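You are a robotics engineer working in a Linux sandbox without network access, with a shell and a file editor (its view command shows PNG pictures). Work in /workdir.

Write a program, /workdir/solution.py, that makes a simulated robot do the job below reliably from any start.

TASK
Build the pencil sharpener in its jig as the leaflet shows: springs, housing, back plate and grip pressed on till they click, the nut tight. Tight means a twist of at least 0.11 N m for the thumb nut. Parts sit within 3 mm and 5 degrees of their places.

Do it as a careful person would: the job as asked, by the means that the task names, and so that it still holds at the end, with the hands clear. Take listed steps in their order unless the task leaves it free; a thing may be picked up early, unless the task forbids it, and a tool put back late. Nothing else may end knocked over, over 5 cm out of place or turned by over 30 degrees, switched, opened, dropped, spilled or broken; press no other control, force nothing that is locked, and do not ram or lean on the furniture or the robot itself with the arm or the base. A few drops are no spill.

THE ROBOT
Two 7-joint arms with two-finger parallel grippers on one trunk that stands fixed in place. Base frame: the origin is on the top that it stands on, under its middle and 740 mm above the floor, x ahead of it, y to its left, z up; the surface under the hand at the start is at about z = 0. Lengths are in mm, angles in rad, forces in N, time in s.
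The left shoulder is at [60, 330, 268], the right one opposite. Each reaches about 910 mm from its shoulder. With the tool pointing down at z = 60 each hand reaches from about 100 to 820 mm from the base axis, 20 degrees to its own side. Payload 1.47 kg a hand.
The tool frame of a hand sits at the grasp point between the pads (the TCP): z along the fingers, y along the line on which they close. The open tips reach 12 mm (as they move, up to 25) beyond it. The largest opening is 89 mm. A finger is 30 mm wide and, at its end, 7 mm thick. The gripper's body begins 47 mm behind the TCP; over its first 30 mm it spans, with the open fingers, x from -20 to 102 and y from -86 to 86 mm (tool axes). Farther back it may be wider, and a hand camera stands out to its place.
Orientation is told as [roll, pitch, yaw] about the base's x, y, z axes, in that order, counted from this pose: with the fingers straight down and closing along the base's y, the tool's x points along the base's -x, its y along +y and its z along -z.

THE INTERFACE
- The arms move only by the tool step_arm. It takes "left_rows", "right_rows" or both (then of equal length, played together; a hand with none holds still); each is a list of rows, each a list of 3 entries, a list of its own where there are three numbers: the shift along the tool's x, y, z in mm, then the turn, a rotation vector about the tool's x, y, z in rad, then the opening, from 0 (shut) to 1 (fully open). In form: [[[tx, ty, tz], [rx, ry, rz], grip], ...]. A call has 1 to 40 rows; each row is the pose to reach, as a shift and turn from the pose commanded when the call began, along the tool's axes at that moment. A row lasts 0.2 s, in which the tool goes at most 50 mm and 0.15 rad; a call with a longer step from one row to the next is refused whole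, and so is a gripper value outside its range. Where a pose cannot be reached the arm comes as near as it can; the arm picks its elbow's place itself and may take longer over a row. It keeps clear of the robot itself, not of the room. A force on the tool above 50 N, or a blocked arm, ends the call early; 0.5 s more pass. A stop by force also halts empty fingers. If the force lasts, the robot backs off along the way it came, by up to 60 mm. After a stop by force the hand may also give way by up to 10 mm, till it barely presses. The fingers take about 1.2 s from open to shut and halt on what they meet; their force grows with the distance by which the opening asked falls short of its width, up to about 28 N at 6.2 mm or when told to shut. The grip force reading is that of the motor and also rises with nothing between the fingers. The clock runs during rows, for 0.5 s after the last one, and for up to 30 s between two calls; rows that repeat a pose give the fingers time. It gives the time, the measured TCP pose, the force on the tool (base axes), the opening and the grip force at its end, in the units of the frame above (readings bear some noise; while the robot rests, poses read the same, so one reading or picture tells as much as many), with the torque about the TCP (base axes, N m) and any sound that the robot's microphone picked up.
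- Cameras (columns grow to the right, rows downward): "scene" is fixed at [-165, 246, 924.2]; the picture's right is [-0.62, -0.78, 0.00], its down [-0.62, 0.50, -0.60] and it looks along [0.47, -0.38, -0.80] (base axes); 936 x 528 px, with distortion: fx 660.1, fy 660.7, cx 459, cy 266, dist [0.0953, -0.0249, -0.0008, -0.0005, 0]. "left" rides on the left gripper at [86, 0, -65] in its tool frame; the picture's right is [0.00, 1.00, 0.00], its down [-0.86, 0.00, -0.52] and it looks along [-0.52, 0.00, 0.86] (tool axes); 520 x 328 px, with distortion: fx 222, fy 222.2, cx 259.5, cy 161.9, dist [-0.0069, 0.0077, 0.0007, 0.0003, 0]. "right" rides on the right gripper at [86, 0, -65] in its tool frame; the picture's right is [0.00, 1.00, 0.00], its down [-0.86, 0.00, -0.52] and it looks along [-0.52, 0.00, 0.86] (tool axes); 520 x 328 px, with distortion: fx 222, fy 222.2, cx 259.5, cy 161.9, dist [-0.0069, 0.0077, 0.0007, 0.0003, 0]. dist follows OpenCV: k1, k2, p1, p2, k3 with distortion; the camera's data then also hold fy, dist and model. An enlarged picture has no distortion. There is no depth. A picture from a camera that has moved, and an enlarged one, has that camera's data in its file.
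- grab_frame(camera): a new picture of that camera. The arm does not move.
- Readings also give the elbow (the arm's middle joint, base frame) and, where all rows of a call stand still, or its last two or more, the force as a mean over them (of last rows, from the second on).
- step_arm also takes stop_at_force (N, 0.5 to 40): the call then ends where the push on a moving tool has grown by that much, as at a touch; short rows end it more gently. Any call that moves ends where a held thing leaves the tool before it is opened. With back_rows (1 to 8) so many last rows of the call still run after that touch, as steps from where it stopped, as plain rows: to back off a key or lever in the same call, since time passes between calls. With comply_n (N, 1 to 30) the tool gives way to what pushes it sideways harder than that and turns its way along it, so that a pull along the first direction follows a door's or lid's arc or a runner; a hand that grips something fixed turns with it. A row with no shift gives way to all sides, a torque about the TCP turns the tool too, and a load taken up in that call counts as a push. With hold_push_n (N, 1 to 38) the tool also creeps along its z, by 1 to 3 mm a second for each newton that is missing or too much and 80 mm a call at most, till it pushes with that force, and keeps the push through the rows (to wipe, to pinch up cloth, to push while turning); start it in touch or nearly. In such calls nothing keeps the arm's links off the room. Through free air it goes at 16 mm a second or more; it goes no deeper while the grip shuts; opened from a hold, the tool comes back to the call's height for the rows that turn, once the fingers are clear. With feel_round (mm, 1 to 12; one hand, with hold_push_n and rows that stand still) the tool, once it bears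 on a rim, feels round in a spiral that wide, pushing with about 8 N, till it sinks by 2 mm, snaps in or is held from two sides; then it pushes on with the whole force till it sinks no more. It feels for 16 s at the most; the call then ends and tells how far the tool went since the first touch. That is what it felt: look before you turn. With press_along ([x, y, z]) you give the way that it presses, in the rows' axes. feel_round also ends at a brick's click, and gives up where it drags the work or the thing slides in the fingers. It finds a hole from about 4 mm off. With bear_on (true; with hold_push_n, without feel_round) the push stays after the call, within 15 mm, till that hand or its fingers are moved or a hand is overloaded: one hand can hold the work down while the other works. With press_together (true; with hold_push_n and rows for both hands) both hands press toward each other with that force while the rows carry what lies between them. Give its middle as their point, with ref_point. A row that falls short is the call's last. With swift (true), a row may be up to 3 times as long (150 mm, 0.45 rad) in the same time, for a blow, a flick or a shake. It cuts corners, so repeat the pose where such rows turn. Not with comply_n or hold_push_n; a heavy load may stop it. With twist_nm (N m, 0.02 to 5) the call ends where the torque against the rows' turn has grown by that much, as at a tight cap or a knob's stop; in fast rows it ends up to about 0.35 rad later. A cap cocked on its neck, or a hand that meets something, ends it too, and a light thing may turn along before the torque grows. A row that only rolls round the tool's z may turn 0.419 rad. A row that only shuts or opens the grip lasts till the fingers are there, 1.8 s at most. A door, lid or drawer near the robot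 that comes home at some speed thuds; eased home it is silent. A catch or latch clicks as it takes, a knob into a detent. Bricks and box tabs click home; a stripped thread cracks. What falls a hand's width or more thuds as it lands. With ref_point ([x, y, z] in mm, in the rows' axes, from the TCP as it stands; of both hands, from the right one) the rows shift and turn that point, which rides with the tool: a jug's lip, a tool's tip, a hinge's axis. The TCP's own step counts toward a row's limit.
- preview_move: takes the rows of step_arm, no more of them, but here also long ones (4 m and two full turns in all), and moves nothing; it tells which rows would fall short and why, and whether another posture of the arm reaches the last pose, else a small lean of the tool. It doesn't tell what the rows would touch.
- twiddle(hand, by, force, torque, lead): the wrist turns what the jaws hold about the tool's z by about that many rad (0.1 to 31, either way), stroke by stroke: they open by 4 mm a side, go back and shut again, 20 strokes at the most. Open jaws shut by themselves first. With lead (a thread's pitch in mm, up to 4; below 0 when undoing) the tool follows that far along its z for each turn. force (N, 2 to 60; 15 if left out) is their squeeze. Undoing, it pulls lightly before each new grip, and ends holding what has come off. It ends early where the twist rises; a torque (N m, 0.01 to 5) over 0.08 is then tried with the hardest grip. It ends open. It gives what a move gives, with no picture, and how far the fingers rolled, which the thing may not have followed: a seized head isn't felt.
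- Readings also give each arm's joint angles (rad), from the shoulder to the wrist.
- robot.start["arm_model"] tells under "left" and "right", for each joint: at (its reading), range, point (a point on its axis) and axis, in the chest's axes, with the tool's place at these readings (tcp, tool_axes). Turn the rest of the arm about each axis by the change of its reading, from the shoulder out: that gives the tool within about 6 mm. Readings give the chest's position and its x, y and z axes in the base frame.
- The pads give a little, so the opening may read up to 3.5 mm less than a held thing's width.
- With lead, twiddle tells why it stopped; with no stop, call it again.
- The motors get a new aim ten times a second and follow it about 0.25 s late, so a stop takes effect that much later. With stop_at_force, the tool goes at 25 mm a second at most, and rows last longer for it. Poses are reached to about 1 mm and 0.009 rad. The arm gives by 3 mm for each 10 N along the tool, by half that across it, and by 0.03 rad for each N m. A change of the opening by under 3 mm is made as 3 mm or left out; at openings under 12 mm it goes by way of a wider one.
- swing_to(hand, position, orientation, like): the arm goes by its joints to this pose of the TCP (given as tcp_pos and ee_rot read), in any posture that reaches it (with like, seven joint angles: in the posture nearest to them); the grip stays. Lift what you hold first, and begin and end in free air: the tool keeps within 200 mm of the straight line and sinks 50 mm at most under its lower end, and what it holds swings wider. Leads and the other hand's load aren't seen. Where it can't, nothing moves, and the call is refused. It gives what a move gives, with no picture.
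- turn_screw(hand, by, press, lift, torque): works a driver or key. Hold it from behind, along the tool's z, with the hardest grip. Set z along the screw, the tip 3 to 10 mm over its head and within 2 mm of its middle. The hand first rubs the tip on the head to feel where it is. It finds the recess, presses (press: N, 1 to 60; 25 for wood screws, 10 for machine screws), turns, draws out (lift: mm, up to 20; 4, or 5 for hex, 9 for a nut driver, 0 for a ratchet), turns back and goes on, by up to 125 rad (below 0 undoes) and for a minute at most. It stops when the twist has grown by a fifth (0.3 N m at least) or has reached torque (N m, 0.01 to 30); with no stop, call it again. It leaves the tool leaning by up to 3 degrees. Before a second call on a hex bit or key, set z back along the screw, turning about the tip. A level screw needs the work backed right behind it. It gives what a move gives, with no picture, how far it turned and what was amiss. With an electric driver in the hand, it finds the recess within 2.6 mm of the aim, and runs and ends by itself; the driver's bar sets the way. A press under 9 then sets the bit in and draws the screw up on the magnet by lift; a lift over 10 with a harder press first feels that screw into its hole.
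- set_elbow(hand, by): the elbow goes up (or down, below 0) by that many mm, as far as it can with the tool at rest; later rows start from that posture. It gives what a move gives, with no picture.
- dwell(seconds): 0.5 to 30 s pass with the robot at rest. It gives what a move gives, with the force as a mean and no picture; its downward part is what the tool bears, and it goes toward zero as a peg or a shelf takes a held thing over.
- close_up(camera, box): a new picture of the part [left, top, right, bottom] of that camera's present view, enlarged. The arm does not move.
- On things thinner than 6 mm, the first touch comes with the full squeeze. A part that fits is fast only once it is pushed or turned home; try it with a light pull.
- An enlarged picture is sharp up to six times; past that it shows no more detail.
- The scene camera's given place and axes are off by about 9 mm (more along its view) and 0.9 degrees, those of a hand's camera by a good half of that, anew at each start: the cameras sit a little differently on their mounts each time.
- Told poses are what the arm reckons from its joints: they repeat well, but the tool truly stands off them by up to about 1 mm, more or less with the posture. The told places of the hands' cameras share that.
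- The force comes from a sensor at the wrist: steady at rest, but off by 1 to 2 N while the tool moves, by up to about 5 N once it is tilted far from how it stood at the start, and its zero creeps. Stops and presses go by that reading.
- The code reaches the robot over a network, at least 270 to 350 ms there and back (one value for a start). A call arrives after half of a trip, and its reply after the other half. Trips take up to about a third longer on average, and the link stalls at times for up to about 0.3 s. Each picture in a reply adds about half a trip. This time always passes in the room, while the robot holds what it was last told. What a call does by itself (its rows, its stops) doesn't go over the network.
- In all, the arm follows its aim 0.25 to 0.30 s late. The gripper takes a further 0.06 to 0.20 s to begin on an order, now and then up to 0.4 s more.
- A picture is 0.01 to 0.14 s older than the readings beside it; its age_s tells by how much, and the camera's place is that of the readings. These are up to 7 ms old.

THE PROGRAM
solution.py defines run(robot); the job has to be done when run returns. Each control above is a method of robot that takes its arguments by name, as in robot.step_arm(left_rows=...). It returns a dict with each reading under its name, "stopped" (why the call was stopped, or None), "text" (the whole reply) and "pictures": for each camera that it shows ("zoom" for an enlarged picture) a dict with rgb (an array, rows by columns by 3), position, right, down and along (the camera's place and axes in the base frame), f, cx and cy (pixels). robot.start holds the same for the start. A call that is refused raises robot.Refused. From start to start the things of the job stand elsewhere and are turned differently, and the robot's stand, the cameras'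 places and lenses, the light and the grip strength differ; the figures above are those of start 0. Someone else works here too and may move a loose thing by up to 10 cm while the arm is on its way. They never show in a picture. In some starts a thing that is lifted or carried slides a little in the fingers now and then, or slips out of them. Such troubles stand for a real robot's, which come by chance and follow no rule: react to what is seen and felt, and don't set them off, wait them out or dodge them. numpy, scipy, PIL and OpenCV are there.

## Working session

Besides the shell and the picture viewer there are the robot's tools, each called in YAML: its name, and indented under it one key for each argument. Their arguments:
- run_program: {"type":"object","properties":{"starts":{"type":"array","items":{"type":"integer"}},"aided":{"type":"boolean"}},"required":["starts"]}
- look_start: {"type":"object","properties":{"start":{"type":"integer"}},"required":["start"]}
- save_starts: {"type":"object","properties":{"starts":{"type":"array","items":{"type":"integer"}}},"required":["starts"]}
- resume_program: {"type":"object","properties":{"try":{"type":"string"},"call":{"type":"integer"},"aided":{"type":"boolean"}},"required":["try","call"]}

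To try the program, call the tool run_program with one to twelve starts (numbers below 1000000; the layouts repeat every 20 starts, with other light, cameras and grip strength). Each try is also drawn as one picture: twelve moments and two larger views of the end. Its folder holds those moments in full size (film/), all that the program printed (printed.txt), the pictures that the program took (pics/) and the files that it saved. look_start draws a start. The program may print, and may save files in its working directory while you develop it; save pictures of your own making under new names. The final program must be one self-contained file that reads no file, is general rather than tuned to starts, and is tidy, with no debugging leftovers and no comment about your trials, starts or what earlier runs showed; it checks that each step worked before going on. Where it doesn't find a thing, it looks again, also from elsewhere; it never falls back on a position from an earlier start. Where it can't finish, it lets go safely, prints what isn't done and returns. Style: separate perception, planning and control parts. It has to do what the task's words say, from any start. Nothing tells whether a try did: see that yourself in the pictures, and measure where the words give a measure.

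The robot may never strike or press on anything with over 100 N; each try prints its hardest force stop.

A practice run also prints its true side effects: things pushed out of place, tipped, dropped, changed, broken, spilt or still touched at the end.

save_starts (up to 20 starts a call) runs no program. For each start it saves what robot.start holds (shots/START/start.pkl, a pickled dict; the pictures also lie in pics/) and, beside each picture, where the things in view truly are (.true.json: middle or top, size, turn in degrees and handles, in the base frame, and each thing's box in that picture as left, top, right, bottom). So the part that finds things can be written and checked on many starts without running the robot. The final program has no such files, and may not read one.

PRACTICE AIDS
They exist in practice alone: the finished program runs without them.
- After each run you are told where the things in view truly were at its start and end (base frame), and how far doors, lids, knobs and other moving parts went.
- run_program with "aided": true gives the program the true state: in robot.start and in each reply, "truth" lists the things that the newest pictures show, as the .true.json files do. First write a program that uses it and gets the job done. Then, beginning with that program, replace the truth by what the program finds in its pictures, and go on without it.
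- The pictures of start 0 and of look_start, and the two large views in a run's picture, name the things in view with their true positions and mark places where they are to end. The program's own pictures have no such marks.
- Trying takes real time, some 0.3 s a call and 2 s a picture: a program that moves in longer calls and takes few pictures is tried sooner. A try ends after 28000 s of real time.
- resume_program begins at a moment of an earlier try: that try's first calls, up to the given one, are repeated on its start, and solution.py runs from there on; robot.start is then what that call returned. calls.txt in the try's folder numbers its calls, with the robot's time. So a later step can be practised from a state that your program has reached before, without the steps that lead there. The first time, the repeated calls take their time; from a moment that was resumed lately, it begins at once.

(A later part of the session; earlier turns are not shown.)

```bash
cd /workdir && cat src/60_job.py
```

```text
# =============================================================================
# The job
# =============================================================================

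class Job:
    """The right arm builds.  The left one fetches what the right can't take, and stops the crank while the nut is tightened."""

    TRIES = 7
    CLEAR_HEIGHT = 95.0
    THREAD_PITCH, NUT_TORQUE = 0.8, 0.16
    PROBES = [(0, 0)] + [(r * np.cos(a), r * np.sin(a)) for r, first in ((0.7, 0), (0.8, 0.8), (1.5, 0.4))
                         for a in first + np.array([0, 2, 1, 3]) * np.pi / 2]

    def __init__(self, robot):
        self.builder, self.helper = Arm(robot, "right"), Arm(robot, "left")
        self.world = World([self.builder.base, self.helper.base])
        self.planner = Planner(self.world, self.builder, self.helper)
        self.arm, self.load = self.helper, None
        self.todo = [("find the jig", self.find_jig), ("find the parts", self.find_parts)]
        for part in STEPS:
            self.todo.append((f"fit the {part.name}", partial(self.add, part)))
            if part is NUT:
                self.todo += [("run the nut down", self.run_nut_down), ("tighten the nut", self.tighten_nut)]
            if part in (NUT, GRIP):
                self.todo.append(("turn the crank to its place", self.set_crank))
        self.todo.append(("take the hands away", self.withdraw))

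    def run(self):
        while self.todo:
            self.persist(*self.todo[0])
            self.todo.pop(0)

    def persist(self, name, step):
        for attempt in range(self.TRIES):
            try:
                if attempt:
                    self.back_off()
                return step()
            except Setback as setback:
                print(f"Setback in '{name}': {setback}.")
        raise Stuck(f"can't {name}")

    # ----- Getting about -----

    def use(self, arm):
        """Hands the work area over to an arm."""
        if arm is not self.arm:
            self.travel(self.arm, self.planner.parking(self.arm), 0)
            self.arm = arm

    def travel(self, arm, goal, opening=None, beyond=()):
        """Takes a hand to a pose, feeling its way wherever it is low; it has to be able to go on to the poses beyond."""
        boxes = hand_boxes(arm.opening) + ([] if opening is None else hand_boxes(opening)) + ([self.load.box] if self.load else [])
        route = self.planner.route(arm, goal, boxes)
        if route is None:
            raise Unreachable(f"the {arm.side} arm has no clear way")
        rise, swings, descent = route
        arm.go(rise)
        for stop in swings:
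            arm.swing(stop)
        if opening is not None and abs(opening - arm.opening) > 2:
            arm.open_to(opening)
        if distance(arm.aim, goal) > 1 or beyond:
            if not arm.can_follow([*descent, *beyond]):
                raise Unreachable(f"the {arm.side} arm can't reach the place")
            path = steps_along(descent, 20, 0.1)
            free = [pose for pose in path if pose[2, 3] + min(box[4] for box in boxes) > self.CLEAR_HEIGHT]
            if free:
                arm.go(free[1::2] + free[-1:])
            if len(free) < len(path):
                arm.go(path[len(free):], stop_at_force=7)

    def travel_to_any(self, arm, goals, opening=None):
        """Goes to the first of these poses that the arm can get to, and returns it."""
        for goal in islice((goal for goal in goals if self.planner.reaches(arm, goal)), 25):
            with suppress(Unreachable):
                self.travel(arm, goal, opening)
                return goal
        raise Unreachable(f"the {arm.side} arm can't get to any of the places")

    def back_off(self):
        """After a setback, lifts the hand clear of the work and notes whether it has lost its part."""
        arm, load = self.arm, self.load
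        if load and arm.load_width is None:
            self.world.last_seen[load.pick.part], self.load = load.pose, None
        if JIG in self.world.poses and distance_across(arm.aim, self.world.frame) < 110:
            lowest = self.load.box[4] if self.load else -finger_reach(arm.opening)
            arm.go([shifted(arm.aim, dz=max(0.0, self.world.top + 15 - arm.aim[2, 3] - lowest))], stop_at_force=12)

    def withdraw(self):
        self.travel(self.arm, turned(self.arm.base, self.world.frame @ flat(z=Arm.LOOKOUT_HEIGHT), 0))

    # ----- Finding things -----

    def survey(self, things, near, stations=9):
        """Looks over the table, first near a place, till the things are found; returns those that aren't."""
        world, cells, views = self.world, self.world.cells(), []
        wanted = np.exp(-np.linalg.norm(cells[:, :2] - near[:2, 3], axis=1) / (400 if len(things) > 1 else 150))
        self.use(self.builder)
        for _ in range(stations):
            self.travel_to_any(self.builder, self.planner.viewpoints(cells, wanted), 0)
            fresh = self.builder.panorama()
            views += fresh
            world.review(fresh)
            for thing in world.loose() if JIG in world.poses else [JIG]:
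                if thing not in world.poses:
                    world.spot(thing, views[-18:] if self.builder.calibrated else fresh)
            if all(thing in world.poses for thing in things):
                break
            for view in fresh:
                wanted[view.sample(view.free_of(world.stand), cells) > 0.5] *= 0.05
        return [thing for thing in things if thing not in world.poses]

    def find_jig(self):
        world, arm = self.world, self.builder
        world.forget(JIG)
        if self.survey([JIG], world.frame):
            raise Stuck("the jig is nowhere to be seen")
        self.travel(arm, world.frame @ flat(-20, 0, Arm.LOOKOUT_HEIGHT), 0)
        view = arm.whole_picture()
        leaflet = find_leaflet(view, world.frame)
        if leaflet.score > LEAFLET.sure:
            world.put(LEAFLET, leaflet.pose)
        self.calibrate(arm)
        if LEAFLET in world.poses:
            view.pose = view.hand @ arm.mount
            world.put(LEAFLET, find_leaflet(view, world.frame).pose)

    def calibrate(self, arm):
        """Measures how an arm's camera sits, from pictures of the jig."""
        world, views = self.world, []
        for goal in self.planner.calibration_views(arm):
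            with suppress(Unreachable):
                self.travel_to_any(arm, [goal], FULL_OPENING)
                views.append(self.picture_of(JIG, 12))
        if len(views) < 3:
            raise Setback("the jig can't be seen from enough sides")
        fit, mount = calibrate(views, world.shape(JIG), world.frame, world.around(world.frame, *world.members(JIG)), arm.mount)
        if fit.score < 0.47:
            raise Setback("the pictures of the jig don't agree")
        arm.mount, arm.calibrated = mount, True
        if arm is self.builder:
            world.put(JIG, upright(fit.pose))

    def find_parts(self):
        self.survey(self.world.loose(), self.world.frame, 6)

    def picture_of(self, thing, margin=4.0):
        return self.arm.picture_of(apply(self.world.poses[thing], self.world.shape(thing).corners), margin)

    # ----- Taking and setting down -----

    def add(self, part):
        """Brings a part into its seat.  One that isn't held as it has to be is set down in a good place and taken again."""
        for _ in range(8):
            if part in self.world.fitted:
                return self.inspect(part)
            if not self.load:
                self.take(part)
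            elif self.load.ready:
                self.fit()
            else:
                self.set_down()
        raise Setback(f"the {part.name} can't be brought to hand")

    def take(self, part):
        world, holder = self.world, self.world.holder(part)
        if holder not in world.poses and self.survey([holder], world.last_seen.get(holder, world.frame)):
            raise Stuck(f"the {part.name} is nowhere to be seen")
        try:
            pick = self.approach(part)
            for thing in dict.fromkeys([holder, part]):
                if not world.locate(thing, [self.picture_of(thing, 12)], 3 if thing is holder else 1):
                    raise Setback(f"the {thing.name} isn't where it was")
            self.grasp(pick)
        except Setback:
            world.forget(world.holder(part))
            raise

    def approach(self, part):
        """Brings a hand above a part, ready to take it; returns how."""
        world = self.world
        for _ in range(12):
            pick, pose = self.planner.pick(part), world.poses[part]
            if pick is None:
                break
            self.use(pick.arm)
            if not pick.arm.calibrated:
                self.calibrate(pick.arm)
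            top = max(world.poses[thing][2, 3] + thing.shape.height for thing in world.members(world.holder(part)))
            try:
                self.travel(pick.arm, pick.hover(pose, top), pick.grasp.opening, [pick.hand(pose)])
                return pick
            except Unreachable:
                self.planner.refused.append((pick.arm, pick.hand(pose)))
        self.planner.refused.clear()
        raise Setback(f"there is no way to take the {part.name}")

    def grasp(self, pick):
        """From above a part: goes down round it, makes sure that it is still there, shuts the fingers and lifts it."""
        world, arm, part = self.world, pick.arm, pick.part
        hand = pick.hand(world.poses[part])
        if arm.follow([drawn_back(hand, arm.aim[2, 3] - hand[2, 3]), hand], stop_at_force=6) and distance(arm.pose, hand) > 1.5:
            self.planner.refused.append((arm, hand))
            raise Setback(f"the fingers met something beside the {part.name}")
        if not world.locate(part, [self.picture_of(part)], 1) or distance(pick.hand(world.poses[part]), hand) > 3.5:
            raise Setback(f"the {part.name} isn't between the fingers")
        arm.open_to(0)
        views = [self.picture_of(part)]
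        held = inverse(views[0].hand) @ world.poses[part] @ flat(yaw=pick.turn)
        fit, slid = world.locate_held(part, pick.grasp, held, views)
        if fit.score < World.SEEN or not -5 < arm.opening - pick.grasp.width < 2.5:
            arm.open_to(pick.grasp.opening)
            raise Setback(f"the fingers didn't get hold of the {part.name}")
        world.lift(part)
        self.load, arm.load_width = Load(pick, fit.pose if slid else held, fit.pose), arm.opening
        arm.go([drawn_back(arm.aim, 35)], stride=12)

    def measure_load(self, views=None):
        load, part = self.load, self.load.pick.part
        views = views or [self.arm.picture_of(apply(load.pose, part.shape.corners), 15)]
        fit, slid = self.world.locate_held(part, load.pick.grasp, load.taken, views)
        if fit.score < World.SEEN:
            raise Setback(f"the {part.name} isn't seen in the fingers")
        load.taken, load.held = fit.pose if slid else load.taken, fit.pose

    def release(self, pose, gap, rise):
        """Lets the part go where it stands, and draws the fingers up."""
        pick, self.load = self.load.pick, None
        self.world.put(pick.part, pose)
        pick.arm.open_to(pick.grasp.width + gap)
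        pick.arm.go([shifted(pick.arm.aim, dz=rise)], stride=15)

    def set_down(self):
        arm, load = self.arm, self.load
        self.measure_load()
        self.travel_to_any(arm, (shifted(hand, dz=20) for hand in self.planner.spots(load)))
        arm.follow([shifted(arm.aim, dz=-23)], stop_at_force=4)
        if apply(load.pose, load.pick.part.shape.corners)[:, 2].min() > (9 if load.pick.part is NUT else 5):
            raise Setback(f"something is in the way of the {load.pick.part.name}")
        self.release(flat(*load.pose[:2, 3], TABLE_HEIGHT, yaw_of(load.pose)), 10, 35)

    # ----- Fitting -----

    def fit(self):
        world, arm, load = self.world, self.builder, self.load
        part = load.pick.part
        height, base = part.halts[0]
        target = world.target(part, base, height)
        self.travel(arm, load.hand_for(shifted(target, dz=max(height + 10, world.top + 18 - target[2, 3]))))
        self.measure_load()
        for number, (height, base) in enumerate(part.halts):
            if number:
                self.feel_down(target, height, height + 1.5)
            target = self.line_up(height, base)
        self.feel_down(target, part.rest if part.slides_home else part.rest - 2.5, part.rest + 1.4)
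        if part.clicks and not arm.press():
            load.tries += 1
            raise Setback(f"the {part.name} didn't click")
        rest = flat(z=part.rest) if part is NUT else leaning(CRANK_SAG * (part is CRANK))
        world.fitted.append(part)
        self.release(flat(*load.pose[:2, 3], target[2, 3], yaw_of(load.pose)) @ rest, 5, 45)

    def line_up(self, height, base):
        """Halts the part above its seat, measures it and what it has to meet, and brings the two in line; returns the seat."""
        world, arm, load = self.world, self.builder, self.load
        part = load.pick.part
        halt = load.hand_for(shifted(world.target(part, base, height), dz=height)) @ flat(part.peek)
        arm.follow([shifted(halt, dz=arm.aim[2, 3] - halt[2, 3]), halt], stop_at_force=5)
        if distance(arm.pose, halt) > 3:
            raise Setback(f"the {part.name} met something above its seat")
        both = np.r_[apply(load.pose, part.shape.corners), apply(world.frame @ part.seat, part.shape.corners)]
        views = [self.picture_of(JIG), arm.picture_of(both, 2)]
        self.measure_load(views)
        if not load.ready:
            raise Setback(f"the {part.name} has slid in the fingers")
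        extra = [(part.shape, views[0].hand @ load.held)]
        world.locate_jig(views, extra)
        if base is not JIG:
            world.locate_fitted(base, views, extra)
        target = world.target(part, base, height)
        arm.arrive(load.hand_for(shifted(target, dz=height)), 0.025 if height > 20 or part.turns == ROUND else 0.0)
        return target

    def feel_down(self, target, goal, enough):
        """Lowers the part towards a height above its seat; where it catches before it is low enough, it is tried a little aside."""
        arm, load = self.builder, self.load
        part = load.pick.part
        probes = [shifted(target, dx, dy) for dx, dy in self.PROBES]
        if part is CRANK:
            probes[1:1] = [target @ flat(yaw=turn) for turn in (0.14, -0.14)]
        for number, probe in enumerate(probes):
            hand = load.hand_for(probe)
            if number:
                arm.go([shifted(arm.aim, dz=2.5)])
                arm.arrive(shifted(hand, dz=arm.pose[2, 3] - hand[2, 3]), 0.0)
            gently = part.touch < 2 and arm.aim[2, 3] - hand[2, 3] < goal + 12
            arm.follow([shifted(hand, dz=goal)], 0.4 if gently else Arm.ROW_SHIFT, stop_at_force=part.touch if gently else max(part.touch, 3))
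            if arm.pose[2, 3] - hand[2, 3] < enough:
                return
        load.tries += 1
        raise Setback(f"the {part.name} catches on something")

    def inspect(self, part):
        """Looks, from several sides if need be, whether a part that was let go sits in its seat."""
        world, arm = self.world, self.builder
        for turn in (None, -1.2, 1.2):
            if turn is not None:
                self.travel(arm, turned(arm.base, flat(*world.poses[part][:2, 3], world.top + 45), turn))
            views = [self.picture_of(part, 10)]
            if part in (ROLLER, RING, HOUSING, BACK, COLLAR):
                views.append(arm.picture_of(apply(world.poses[SPINDLE], [(0, 0, 50), (0, 0, 84)]), 12))
                world.locate_fitted(SPINDLE, views, [])
            if world.seated(part, views):
                return
        world.fitted.remove(part)
        world.forget(part)
        raise Setback(f"the {part.name} isn't in its seat")

    # ----- The nut and the crank -----

    def hand_over_nut(self, turn):
        """Brings the builder's open fingers beside the nut."""
        arm, goal = self.builder, self.planner.over_nut(turn)
        if distance(arm.aim, goal) > 8:
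            self.travel(arm, shifted(goal, dz=40), 34)
            arm.go([goal], stop_at_force=6)
        else:
            arm.open_to(34)
            arm.swing(goal)

    def crank_angle(self):
        """How far the crank stands from its place, as seen from beside the nut."""
        for turn in (2.6, 0.8, -1.2):
            self.hand_over_nut(turn)
            view = self.builder.picture_of(apply(self.world.frame @ CRANK.seat, at_height(circle(0, 0, 55), 12)))
            angle = self.world.locate_crank([view])
            if angle is not None:
                return angle
        raise Setback("the crank isn't seen")

    def stroke(self, sweep):
        """Turns the nut clockwise.  The hand bears down on it meanwhile, which brakes the spindle."""
        self.hand_over_nut(2.6)
        return self.builder.roll(-sweep, hold_push_n=6, twist_nm=0.06)

    def run_nut_down(self):
        """Turns the nut till the crank turns with it."""
        for _ in range(7):
            self.stroke(5.2)
        angle = self.crank_angle()
        for _ in range(8):
            sweep = float(np.clip(angle % (2 * np.pi), 1.5, 5.2))
            stopped, expected = self.stroke(sweep), angle - sweep
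            angle = self.crank_angle()
            if stopped or abs(wrap(angle - expected)) < 0.4:
                return
        raise Setback("the nut doesn't come down on the crank")

    def set_crank(self, tolerance=0.02):
        """Turns the crank to its place by the nut."""
        for _ in range(5):
            angle = self.crank_angle()
            if abs(angle) < tolerance:
                return
            self.hand_over_nut(angle / 2)
            self.builder.roll(-angle)
        raise Setback("the crank doesn't stay in its place")

    def tighten_nut(self):
        """Twists the nut while the helper's fingers stand in the crank's way."""
        helper = self.helper
        self.set_crank(0.5)
        plan = self.planner.crank_stop()
        if plan is None:
            raise Stuck("the left hand can't get to the crank")
        (high, ready, stop), turn, angle = plan
        self.hand_over_nut(turn)
        helper.swing(high)
        try:
            helper.go([ready, stop @ flat(z=30)])
            helper.go([stop], stop_at_force=6)
            for _ in range(12):
                self.hand_over_nut(turn)
                if "torque asked for" in (self.builder.twiddle(angle, self.THREAD_PITCH, self.NUT_TORQUE) or ""):
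                    break
            else:
                raise Setback("the nut doesn't get tight")
        finally:
            helper.go([ready, high], stride=20)
            helper.swing(self.planner.parking(helper))
        self.crank_angle()
        if not self.world.seated(NUT, [self.picture_of(NUT, 10)]):
            raise Setback("the nut doesn't sit on the crank")

    # ----- Giving up -----

    def let_go(self):
        """Sets down what is held, and takes the hand away."""
        with suppress(Setback):
            self.back_off()
        with suppress(Setback):
            if self.load:
                self.set_down()
        with suppress(Setback):
            self.withdraw()


def run(robot):
    job = Job(robot)
    try:
        job.run()
        print("The sharpener is built.")
    except Stuck as reason:
        job.let_go()
        print(f"Stopped: {reason}. Not done: {'; '.join(name for name, _ in job.todo)}.")
```

```bash
cd /workdir && cat dev/d_log.py dev/build.sh dev/fake.py dev/show.py dev/rep.py dev/off.py; ls runs | tail -20; nproc
```

```text
import pickle,time,os,glob,re,traceback
cv2.setNumThreads(1)
np.set_printoptions(suppress=True,linewidth=200,precision=2)
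ALL=[JIG,BLOCK,LEAFLET]+STEPS; BY={p.name:p for p in ALL}
LOG=open('log.txt','w',buffering=1); T0=time.time(); G={}
def log(*a): print(*a,file=LOG)
def pv(p):
    v=to_vector(p); return '[%.1f %.1f %.1f|%.3f %.3f %.3f]'%tuple(v)
TN={'drawer':'clear drawer','roller':'fluted roller','grip':'crank grip','spring 1':'feed spring','spring 2':'feed spring'}
class Count:
    def __init__(s,r,n,start): s.r=r; s.n=n; s.start=start; s.Refused=r.Refused; s.truth=[]; s.t=r.start['time_s']; s.pics=0
    def __getattr__(s,k):
        def f(**a):
            s.n+=1
            try: rep=getattr(s.r,k)(**a)
            except s.r.Refused as e: log('   #',s.n,k,'REFUSED',str(e)[:300]); raise
            s.t=rep.get('time_s',s.t); s.truth=rep.get('truth',[]); s.pics+=k=='close_up'
            if k=='preview_move' and 'every row is in reach' not in rep['text']: log('   #',s.n,'preview',rep['text'][:260].replace('\n',' '))
            if rep.get('stopped') or rep.get('heard'): log('   #',s.n,k,re.sub('stopped in .*the force on the tool changed by as much.*','touch',str(rep.get('stopped')))[:200],rep.get('heard') or '',rep.get('right_tcp_pos'),'t',s.t)
            return rep
        return f
def wstate(W): return dict(poses={p.name:v for p,v in W.poses.items()},last_seen={p.name:v for p,v in W.last_seen.items()},pegged=[p.name for p in W.pegged],fitted=[p.name for p in W.fitted],table=W.table)
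def wload(W,S):
    W.poses={BY[n]:v for n,v in S['poses'].items()}; W.last_seen={BY[n]:v for n,v in S['last_seen'].items()}; W.pegged=[BY[n] for n in S['pegged']]; W.fitted=[BY[n] for n in S['fitted']]; W.table=S['table']
def vpack(v): return dict(png=cv2.imencode('.png',v.rgb)[1],f=v.focal,cx=v.centre[0],cy=v.centre[1],hand=v.hand,opening=v.opening,mount=inverse(v.hand)@v.pose)
FITS=[]
_refine=refine
def refine(*a,**k):
    f=_refine(*a,**k); FITS.append((f,a[2])); return f
def tru(part,pose):
    n=TN.get(part.name,part.name); T=[t for t in G['r'].truth if t['name']==n]
    if not T: return ''
    c=(part.shape.corners.min(0)+part.shape.corners.max(0))/2; c=apply(pose,c); t=min(T,key=lambda t:np.linalg.norm(t['centre']-c))
    return 'truth%s yaw %s tilt %s'%((t['centre']-c).round(1),t['yaw'],t.get('tilt'))
def watch(name):
    fn=getattr(World,name)
    def w(W,*a):
        S=wstate(W); FITS.clear(); r=fn(W,*a); part=a[0] if isinstance(a[0],Part) else JIG if name=='locate_jig' else CRANK
        V=[x for x in a if isinstance(x,list) and x and isinstance(x[0],View)][0]; G['k']=G.get('k',0)+1
        if FITS:
            f,p0=FITS[0] if name=='seated' else max(FITS,key=lambda x:x[0].score); d=pv(inverse(p0)@f.pose)
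            if name=='locate_fitted' and part is SPINDLE: f=Fit(W.poses[part],f.score)
            if name=='locate_held': d='(firm %.2f loose %.2f) '%(FITS[0][0].score,max(x[0].score for x in FITS[1:]))+('SLID ' if r[1] else '')+pv(r[0].pose@a[1].hand); f=Fit(V[0].hand@r[0].pose,r[0].score)
            if name in('locate_fitted','locate_crank','seated'): d+=' seat '+pv(inverse(W.frame@part.seat)@f.pose)
            if name!='spot' or part in W.poses: log('  %03d'%G['k'],name,part.name,'%.2f'%f.score,d if name!='spot' else pv(W.poses[part]),r if isinstance(r,(bool,np.bool_)) else '',tru(part,f.pose) if name not in('spot','locate_jig') else '')
            if name!='spot': pickle.dump(dict(name=name,part=part.name,S=S,views=[vpack(v) for v in V],pose=f.pose,start=p0,held=a[2] if name=='locate_held' else None,grasp=a[1].__dict__ if name=='locate_held' else None,extra=[x[1] for x in a[-1]] if name in('locate_jig','locate_fitted') else None,truth=G['r'].truth),open('m/%03d.pkl'%G['k'],'wb'))
        return r
    setattr(World,name,w)
for n in('spot','locate','locate_jig','locate_fitted','seated','locate_crank','locate_held'): watch(n)
def after(cls,name,say):
    fn=getattr(cls,name)
    def w(s,*a,**k):
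        r=fn(s,*a,**k); log('  ',name,say(s,r,*a)); return r
    setattr(cls,name,w)
after(Job,'approach',lambda s,r,p:f"{r.arm.side} {'fit' if r.to_fit else 'FETCH'} {polar(r.arm.base,s.arm.aim)} w{r.grasp.width} aside{r.grasp.aside} c{r.cost:.1f} t{G['r'].t}")
after(Job,'grasp',lambda s,r,p:f"w {s.arm.load_width} now {s.arm.opening} F{s.arm.read('ft_force')}")
after(Job,'feel_down',lambda s,r,t,g,e:f"{pv(inverse(s.load.hand_for(t))@s.builder.pose)} F{s.builder.read('ft_force')} w{s.builder.opening}")
after(Job,'line_up',lambda s,r,h,b:f"{h} {pv(inverse(s.load.hand_for(shifted(r,dz=h)))@s.builder.pose)}")
after(Job,'calibrate',lambda s,r,a:f"{a.side} {pv(inverse(a.told_mount)@a.mount)} jig {pv(s.world.frame)}")
after(Job,'survey',lambda s,r,*a:f"missing {[p.name for p in r]} t{G['r'].t}")
after(Job,'set_down',lambda s,r:f"{polar(s.arm.base,s.arm.aim)}")
after(Arm,'press',lambda s,r:f"{r} z{s.pose[2,3]:.1f}")
after(Arm,'roll',lambda s,r,a:f"{a:.2f} z{s.pose[2,3]:.1f} w{s.opening}")
after(Arm,'twiddle',lambda s,r,*a:f"{s.reading['text'].split('fingers rolled')[-1][:90]!r}")
_persist=Job.persist
def persist(s,name,step):
    r=G['r']; log('==',name,'call',r.n,'t',r.t,'real',round(time.time()-T0),'cpu',round(time.process_time()),'pics',r.pics)
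    _persist(s,name,step)
    if G['aided'] and name.split()[0] in('run','tighten','turn'):
        r.close_up(camera='right',box=[100,20,420,222]); log('   truth',[(t['name'],t['centre'],t['yaw'],t.get('tilt')) for t in r.truth if t['name'] in('crank','spindle','thumb nut')],'jig yaw',round(np.degrees(yaw_of(s.world.frame)),1))
    r.dwell(seconds=.5)
    S=dict(W=wstate(s.world),n=r.n,start=r.start,left=len(s.todo)-1,arm=s.arm.side,arms={a.side:{k:getattr(a,k) for k in('reading','aim','grip','mount','calibrated')} for a in(s.builder,s.helper)})
    pickle.dump(S,open('st_%.1f.pkl'%r.t,'wb')); log('== saved after',name,'call',r.n)
Job.persist=persist
_print=print
def print(*a,**k):
    if 'file' not in k: log('!!',*a,'call',G['r'].n); _print(str(*a)[:140])
    else: _print(*a,**k)
def run(robot):
    os.makedirs('m',exist_ok=True); t=robot.start['time_s']; S=None; G['aided']='truth' in robot.start
    if t>0:
        for f in sorted(glob.glob('/workdir/runs/*/st_%.1f.pkl'%t)):
            C=pickle.load(open(f,'rb'))
            if np.allclose(C['arms']['right']['aim'][:3,3],robot.start['right_tcp_pos'],atol=4): S=C
    r=G['r']=Count(robot,S['n'] if S else 0,S['start'] if S else robot.start); job=Job(r)
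    if S:
        wload(job.world,S['W']); job.todo=job.todo[-S['left']:]
        for a in(job.builder,job.helper):
            a.__dict__.update(S['arms'][a.side])
            if a.side==S['arm']: job.arm=a
    if 'hook' in globals(): hook(job)
    try:
        job.run(); print('The sharpener is built.')
    except Stuck as reason:
        job.let_go(); print(f'Stopped: {reason}')
    except Exception:
        log(traceback.format_exc()); raise
    log('== end call',r.n,'t',r.t,'real',round(time.time()-T0),'cpu',round(time.process_time()),'pics',r.pics)
#!/bin/bash
# usage: build.sh [extra dev files appended]
cd /workdir; cat src/[0-9]*.py "$@" > solution.py
# offline kinematic test of the planner + job logic
exec(open('/workdir/dev/t7.py').read().split("def tints")[0])
import lay,traceback
TR[RING]=('ring gear',np.pi/4,0)
def truth_of(s):
    T=dict(lay.layout(s)); J=None
    for f in glob.glob(f'runs/03[01]_start{s}/a.pkl'):
        d=pickle.load(open(f,'rb')); T.update(d['truth']); J=d.get('jig',J)
    if J is None:
        J=pickle.load(open('dev/jigs.pkl','rb')).get(s) if os.path.exists('dev/jigs.pkl') else None
    P={p:tpose(T,p) for p in TR}; t=T['leaflet']; P[LEAFLET]=flat(*t['centre'][:2],.4,np.radians(t['yaw']+90)); P[JIG]=J
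    return P
class Fake:
    class Refused(Exception): pass
    def __init__(s,k):
        s.start=pickle.load(open(f'shots/{k}/start.pkl','rb')); s.r=dict(s.start,stopped=None); s.n=0; s.t=0
        s.K={n:Kinematics(s.start['arm_model'][n],s.start['chest position']) for n in('left','right')}; s.width=None; s.held=False
    def pose(s,n): return rigid(Rotation.from_euler('xyz',s.r[n+'_ee_rot']).as_matrix(),s.r[n+'_tcp_pos'])
    def set(s,n,p):
        s.r=dict(s.r,stopped=None,heard=None); s.r[n+'_tcp_pos']=p[:3,3]; s.r[n+'_ee_rot']=Rotation.from_matrix(p[:3,:3]).as_euler('xyz'); s.n+=1
    def step_arm(s,**a):
        n='left' if 'left_rows' in a else 'right'; rows=a[n+'_rows']; assert 1<=len(rows)<=40; r=rows[-1]
        d=np.linalg.norm(np.diff([[0,0,0]]+[q[0] for q in rows],axis=0),axis=1); assert d.max()<50
        s.t+=1+(max(d.sum()/25,.2*len(rows)) if 'stop_at_force' in a else .2*len(rows))
        s.set(n,s.pose(n)@from_vector(np.r_[r[0]*TOOL_AXES,r[1]*TOOL_AXES])); w=r[2]*88.8
        s.r[n+'_grip_width']=max(w,s.width or 0) if w==0 else w
        if w>0 and s.held: s.width=None
        s.held=w==0
        if len(rows)==2 and rows[0]==rows[1]: s.r['heard']='snap'
        return s.r
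    def swing_to(s,hand,position,orientation,like):
        s.set(hand,rigid(Rotation.from_euler('xyz',orientation).as_matrix(),position)); s.t+=3
        if like is None: print('   no like',position)
        else: s.r[hand+'_joint angles']=like
        return s.r
    def preview_move(s,**a): return dict(text='every row is in reach')
    def twiddle(s,**a): return dict(s.r,stopped='torque asked for')
def test(k):
    P=truth_of(k)
    if P[JIG] is None: print(k,'no jig'); return
    r=Fake(k); j=Job(r); W=j.world; log=[]; t0=time.time()
    class V:
        def __init__(s,a): s.hand=a.pose
    Arm.picture=lambda a,box: V(a)
    def survey(things,near,stations=9):
        j.use(j.builder); c=W.cells(); j.travel_to_any(j.builder,j.planner.viewpoints(c,np.exp(-np.linalg.norm(c[:,:2]-near[:2,3],axis=1)/150)),0)
        for t in things:
            if P.get(t) is not None: W.put(t,W.last_seen.get(t,P[t]))
            else: log.append('?'+t.name)
        return [t for t in things if t not in W.poses]
    j.survey=survey
    globals()['find_leaflet']=lambda v,f: Fit(P[LEAFLET],1.)
    globals()['calibrate']=lambda v,sh,p,o,m: (log.append('cal%d'%len(v)),(Fit(p,1.),m))[1]
    W.locate=lambda *a: True; W.locate_jig=W.locate_fitted=lambda *a: None; W.seated=lambda *a: True
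    W.locate_held=lambda p,g,h,v: (Fit(h,1.),False); A=iter([1.,-.5]+[0.]*99); W.locate_crank=lambda v: next(A)
    g0=j.grasp
    def grasp(pk):
        r.width=pk.grasp.width; g=pk.grasp; po=polar(pk.arm.base,pk.hand(W.poses[pk.part]))
        if not pk.to_fit or pk.cost>.79: log.append(f"{pk.part.name}:{'fit' if pk.to_fit else 'FETCH'} {pk.arm.side[0]} r{po[0]:.0f} t{po[3]:.1f} l{g.lean}/{g.aside} w{g.width} c{pk.cost:.1f}")
        g0(pk)
    j.grasp=grasp
    for name,step in j.todo:
        try: j.persist(name,step)
        except Stuck as e:
            log.append('STUCK '+str(e)); p=[p for p in STEPS if name=='fit the '+p.name]
            if p: W.lift(p[0]); W.fitted.append(p[0]); W.put(p[0],W.frame@p[0].seat); j.load=None; j.arm.load_width=None
    print(k,'calls',r.n,'t',round(r.t),'cpu',round(time.time()-t0),'|',' | '.join(log),flush=True)
if __name__=='__main__':
    for k in sys.argv[1:]: test(int(k))
"""show.py run k1 k2 ... : overlays of logged measurements"""
exec(open('/workdir/dev/off.py').read())
ALL=[JIG,BLOCK,LEAFLET]+STEPS; BY={p.name:p for p in ALL}
def wload(W,S):
    W.poses={BY[n]:v for n,v in S['poses'].items()}; W.last_seen={BY[n]:v for n,v in S['last_seen'].items()}; W.pegged=[BY[n] for n in S['pegged']]; W.fitted=[BY[n] for n in S['fitted']]; W.table=S['table']
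def unpack(d): return View(dict(rgb=cv2.imdecode(d['png'],1),f=d['f'],cx=d['cx'],cy=d['cy']),d['hand'],d['mount'],d['opening'])
def mload(run,k):
    M=pickle.load(open('/workdir/runs/%s/m/%03d.pkl'%(run,k),'rb')); M['V']=[unpack(d) for d in M['views']]; M['W']=World([(60,-330),(60,330)]); wload(M['W'],M['S']); M['P']=BY[M['part']]; return M
def tile(ims,cols=2,name='/workdir/pics/o.png'):
    h,w=ims[0].shape[:2]; ims=[cv2.resize(i,(w,h)) for i in ims]
    while len(ims)%cols: ims.append(ims[0]*0)
    cv2.imwrite(name,np.vstack([np.hstack(ims[i:i+cols]) for i in range(0,len(ims),cols)]))
if __name__=='__main__':
    ims=[]
    for k in sys.argv[2:]:
        M=mload(sys.argv[1],int(k)); W=M['W']; P=M['P']
        for v in M['V'][-1:]: ims.append(overlay(v,[(W.shape(P),M['pose'])],W.around(M['pose'],*W.members(P))))
    tile(ims)
def rep(f,*pairs):
    p='/workdir/src/'+f if '/' not in f else f; s=open(p).read()
    for a,b in zip(pairs[::2],pairs[1::2]):
        assert s.count(a)==1,(s.count(a),a)
        s=s.replace(a,b)
    open(p,'w').write(s)
import glob,sys
for f in sorted(glob.glob('/workdir/src/[0-9]*.py')): exec(open(f).read())
exec(open('/workdir/dev/d_common.py').read())
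sys.path.insert(0,'/workdir/dev'); from mont import mont
031_start17
031_start18
031_start19
031_start2
031_start3
031_start5
031_start6
031_start7
031_start9
032_start1
032_start12
032_start6
033_start12
034_start12
035_start12
036_start12
037_start12
038_start0
038_start13
038_start14
2
```

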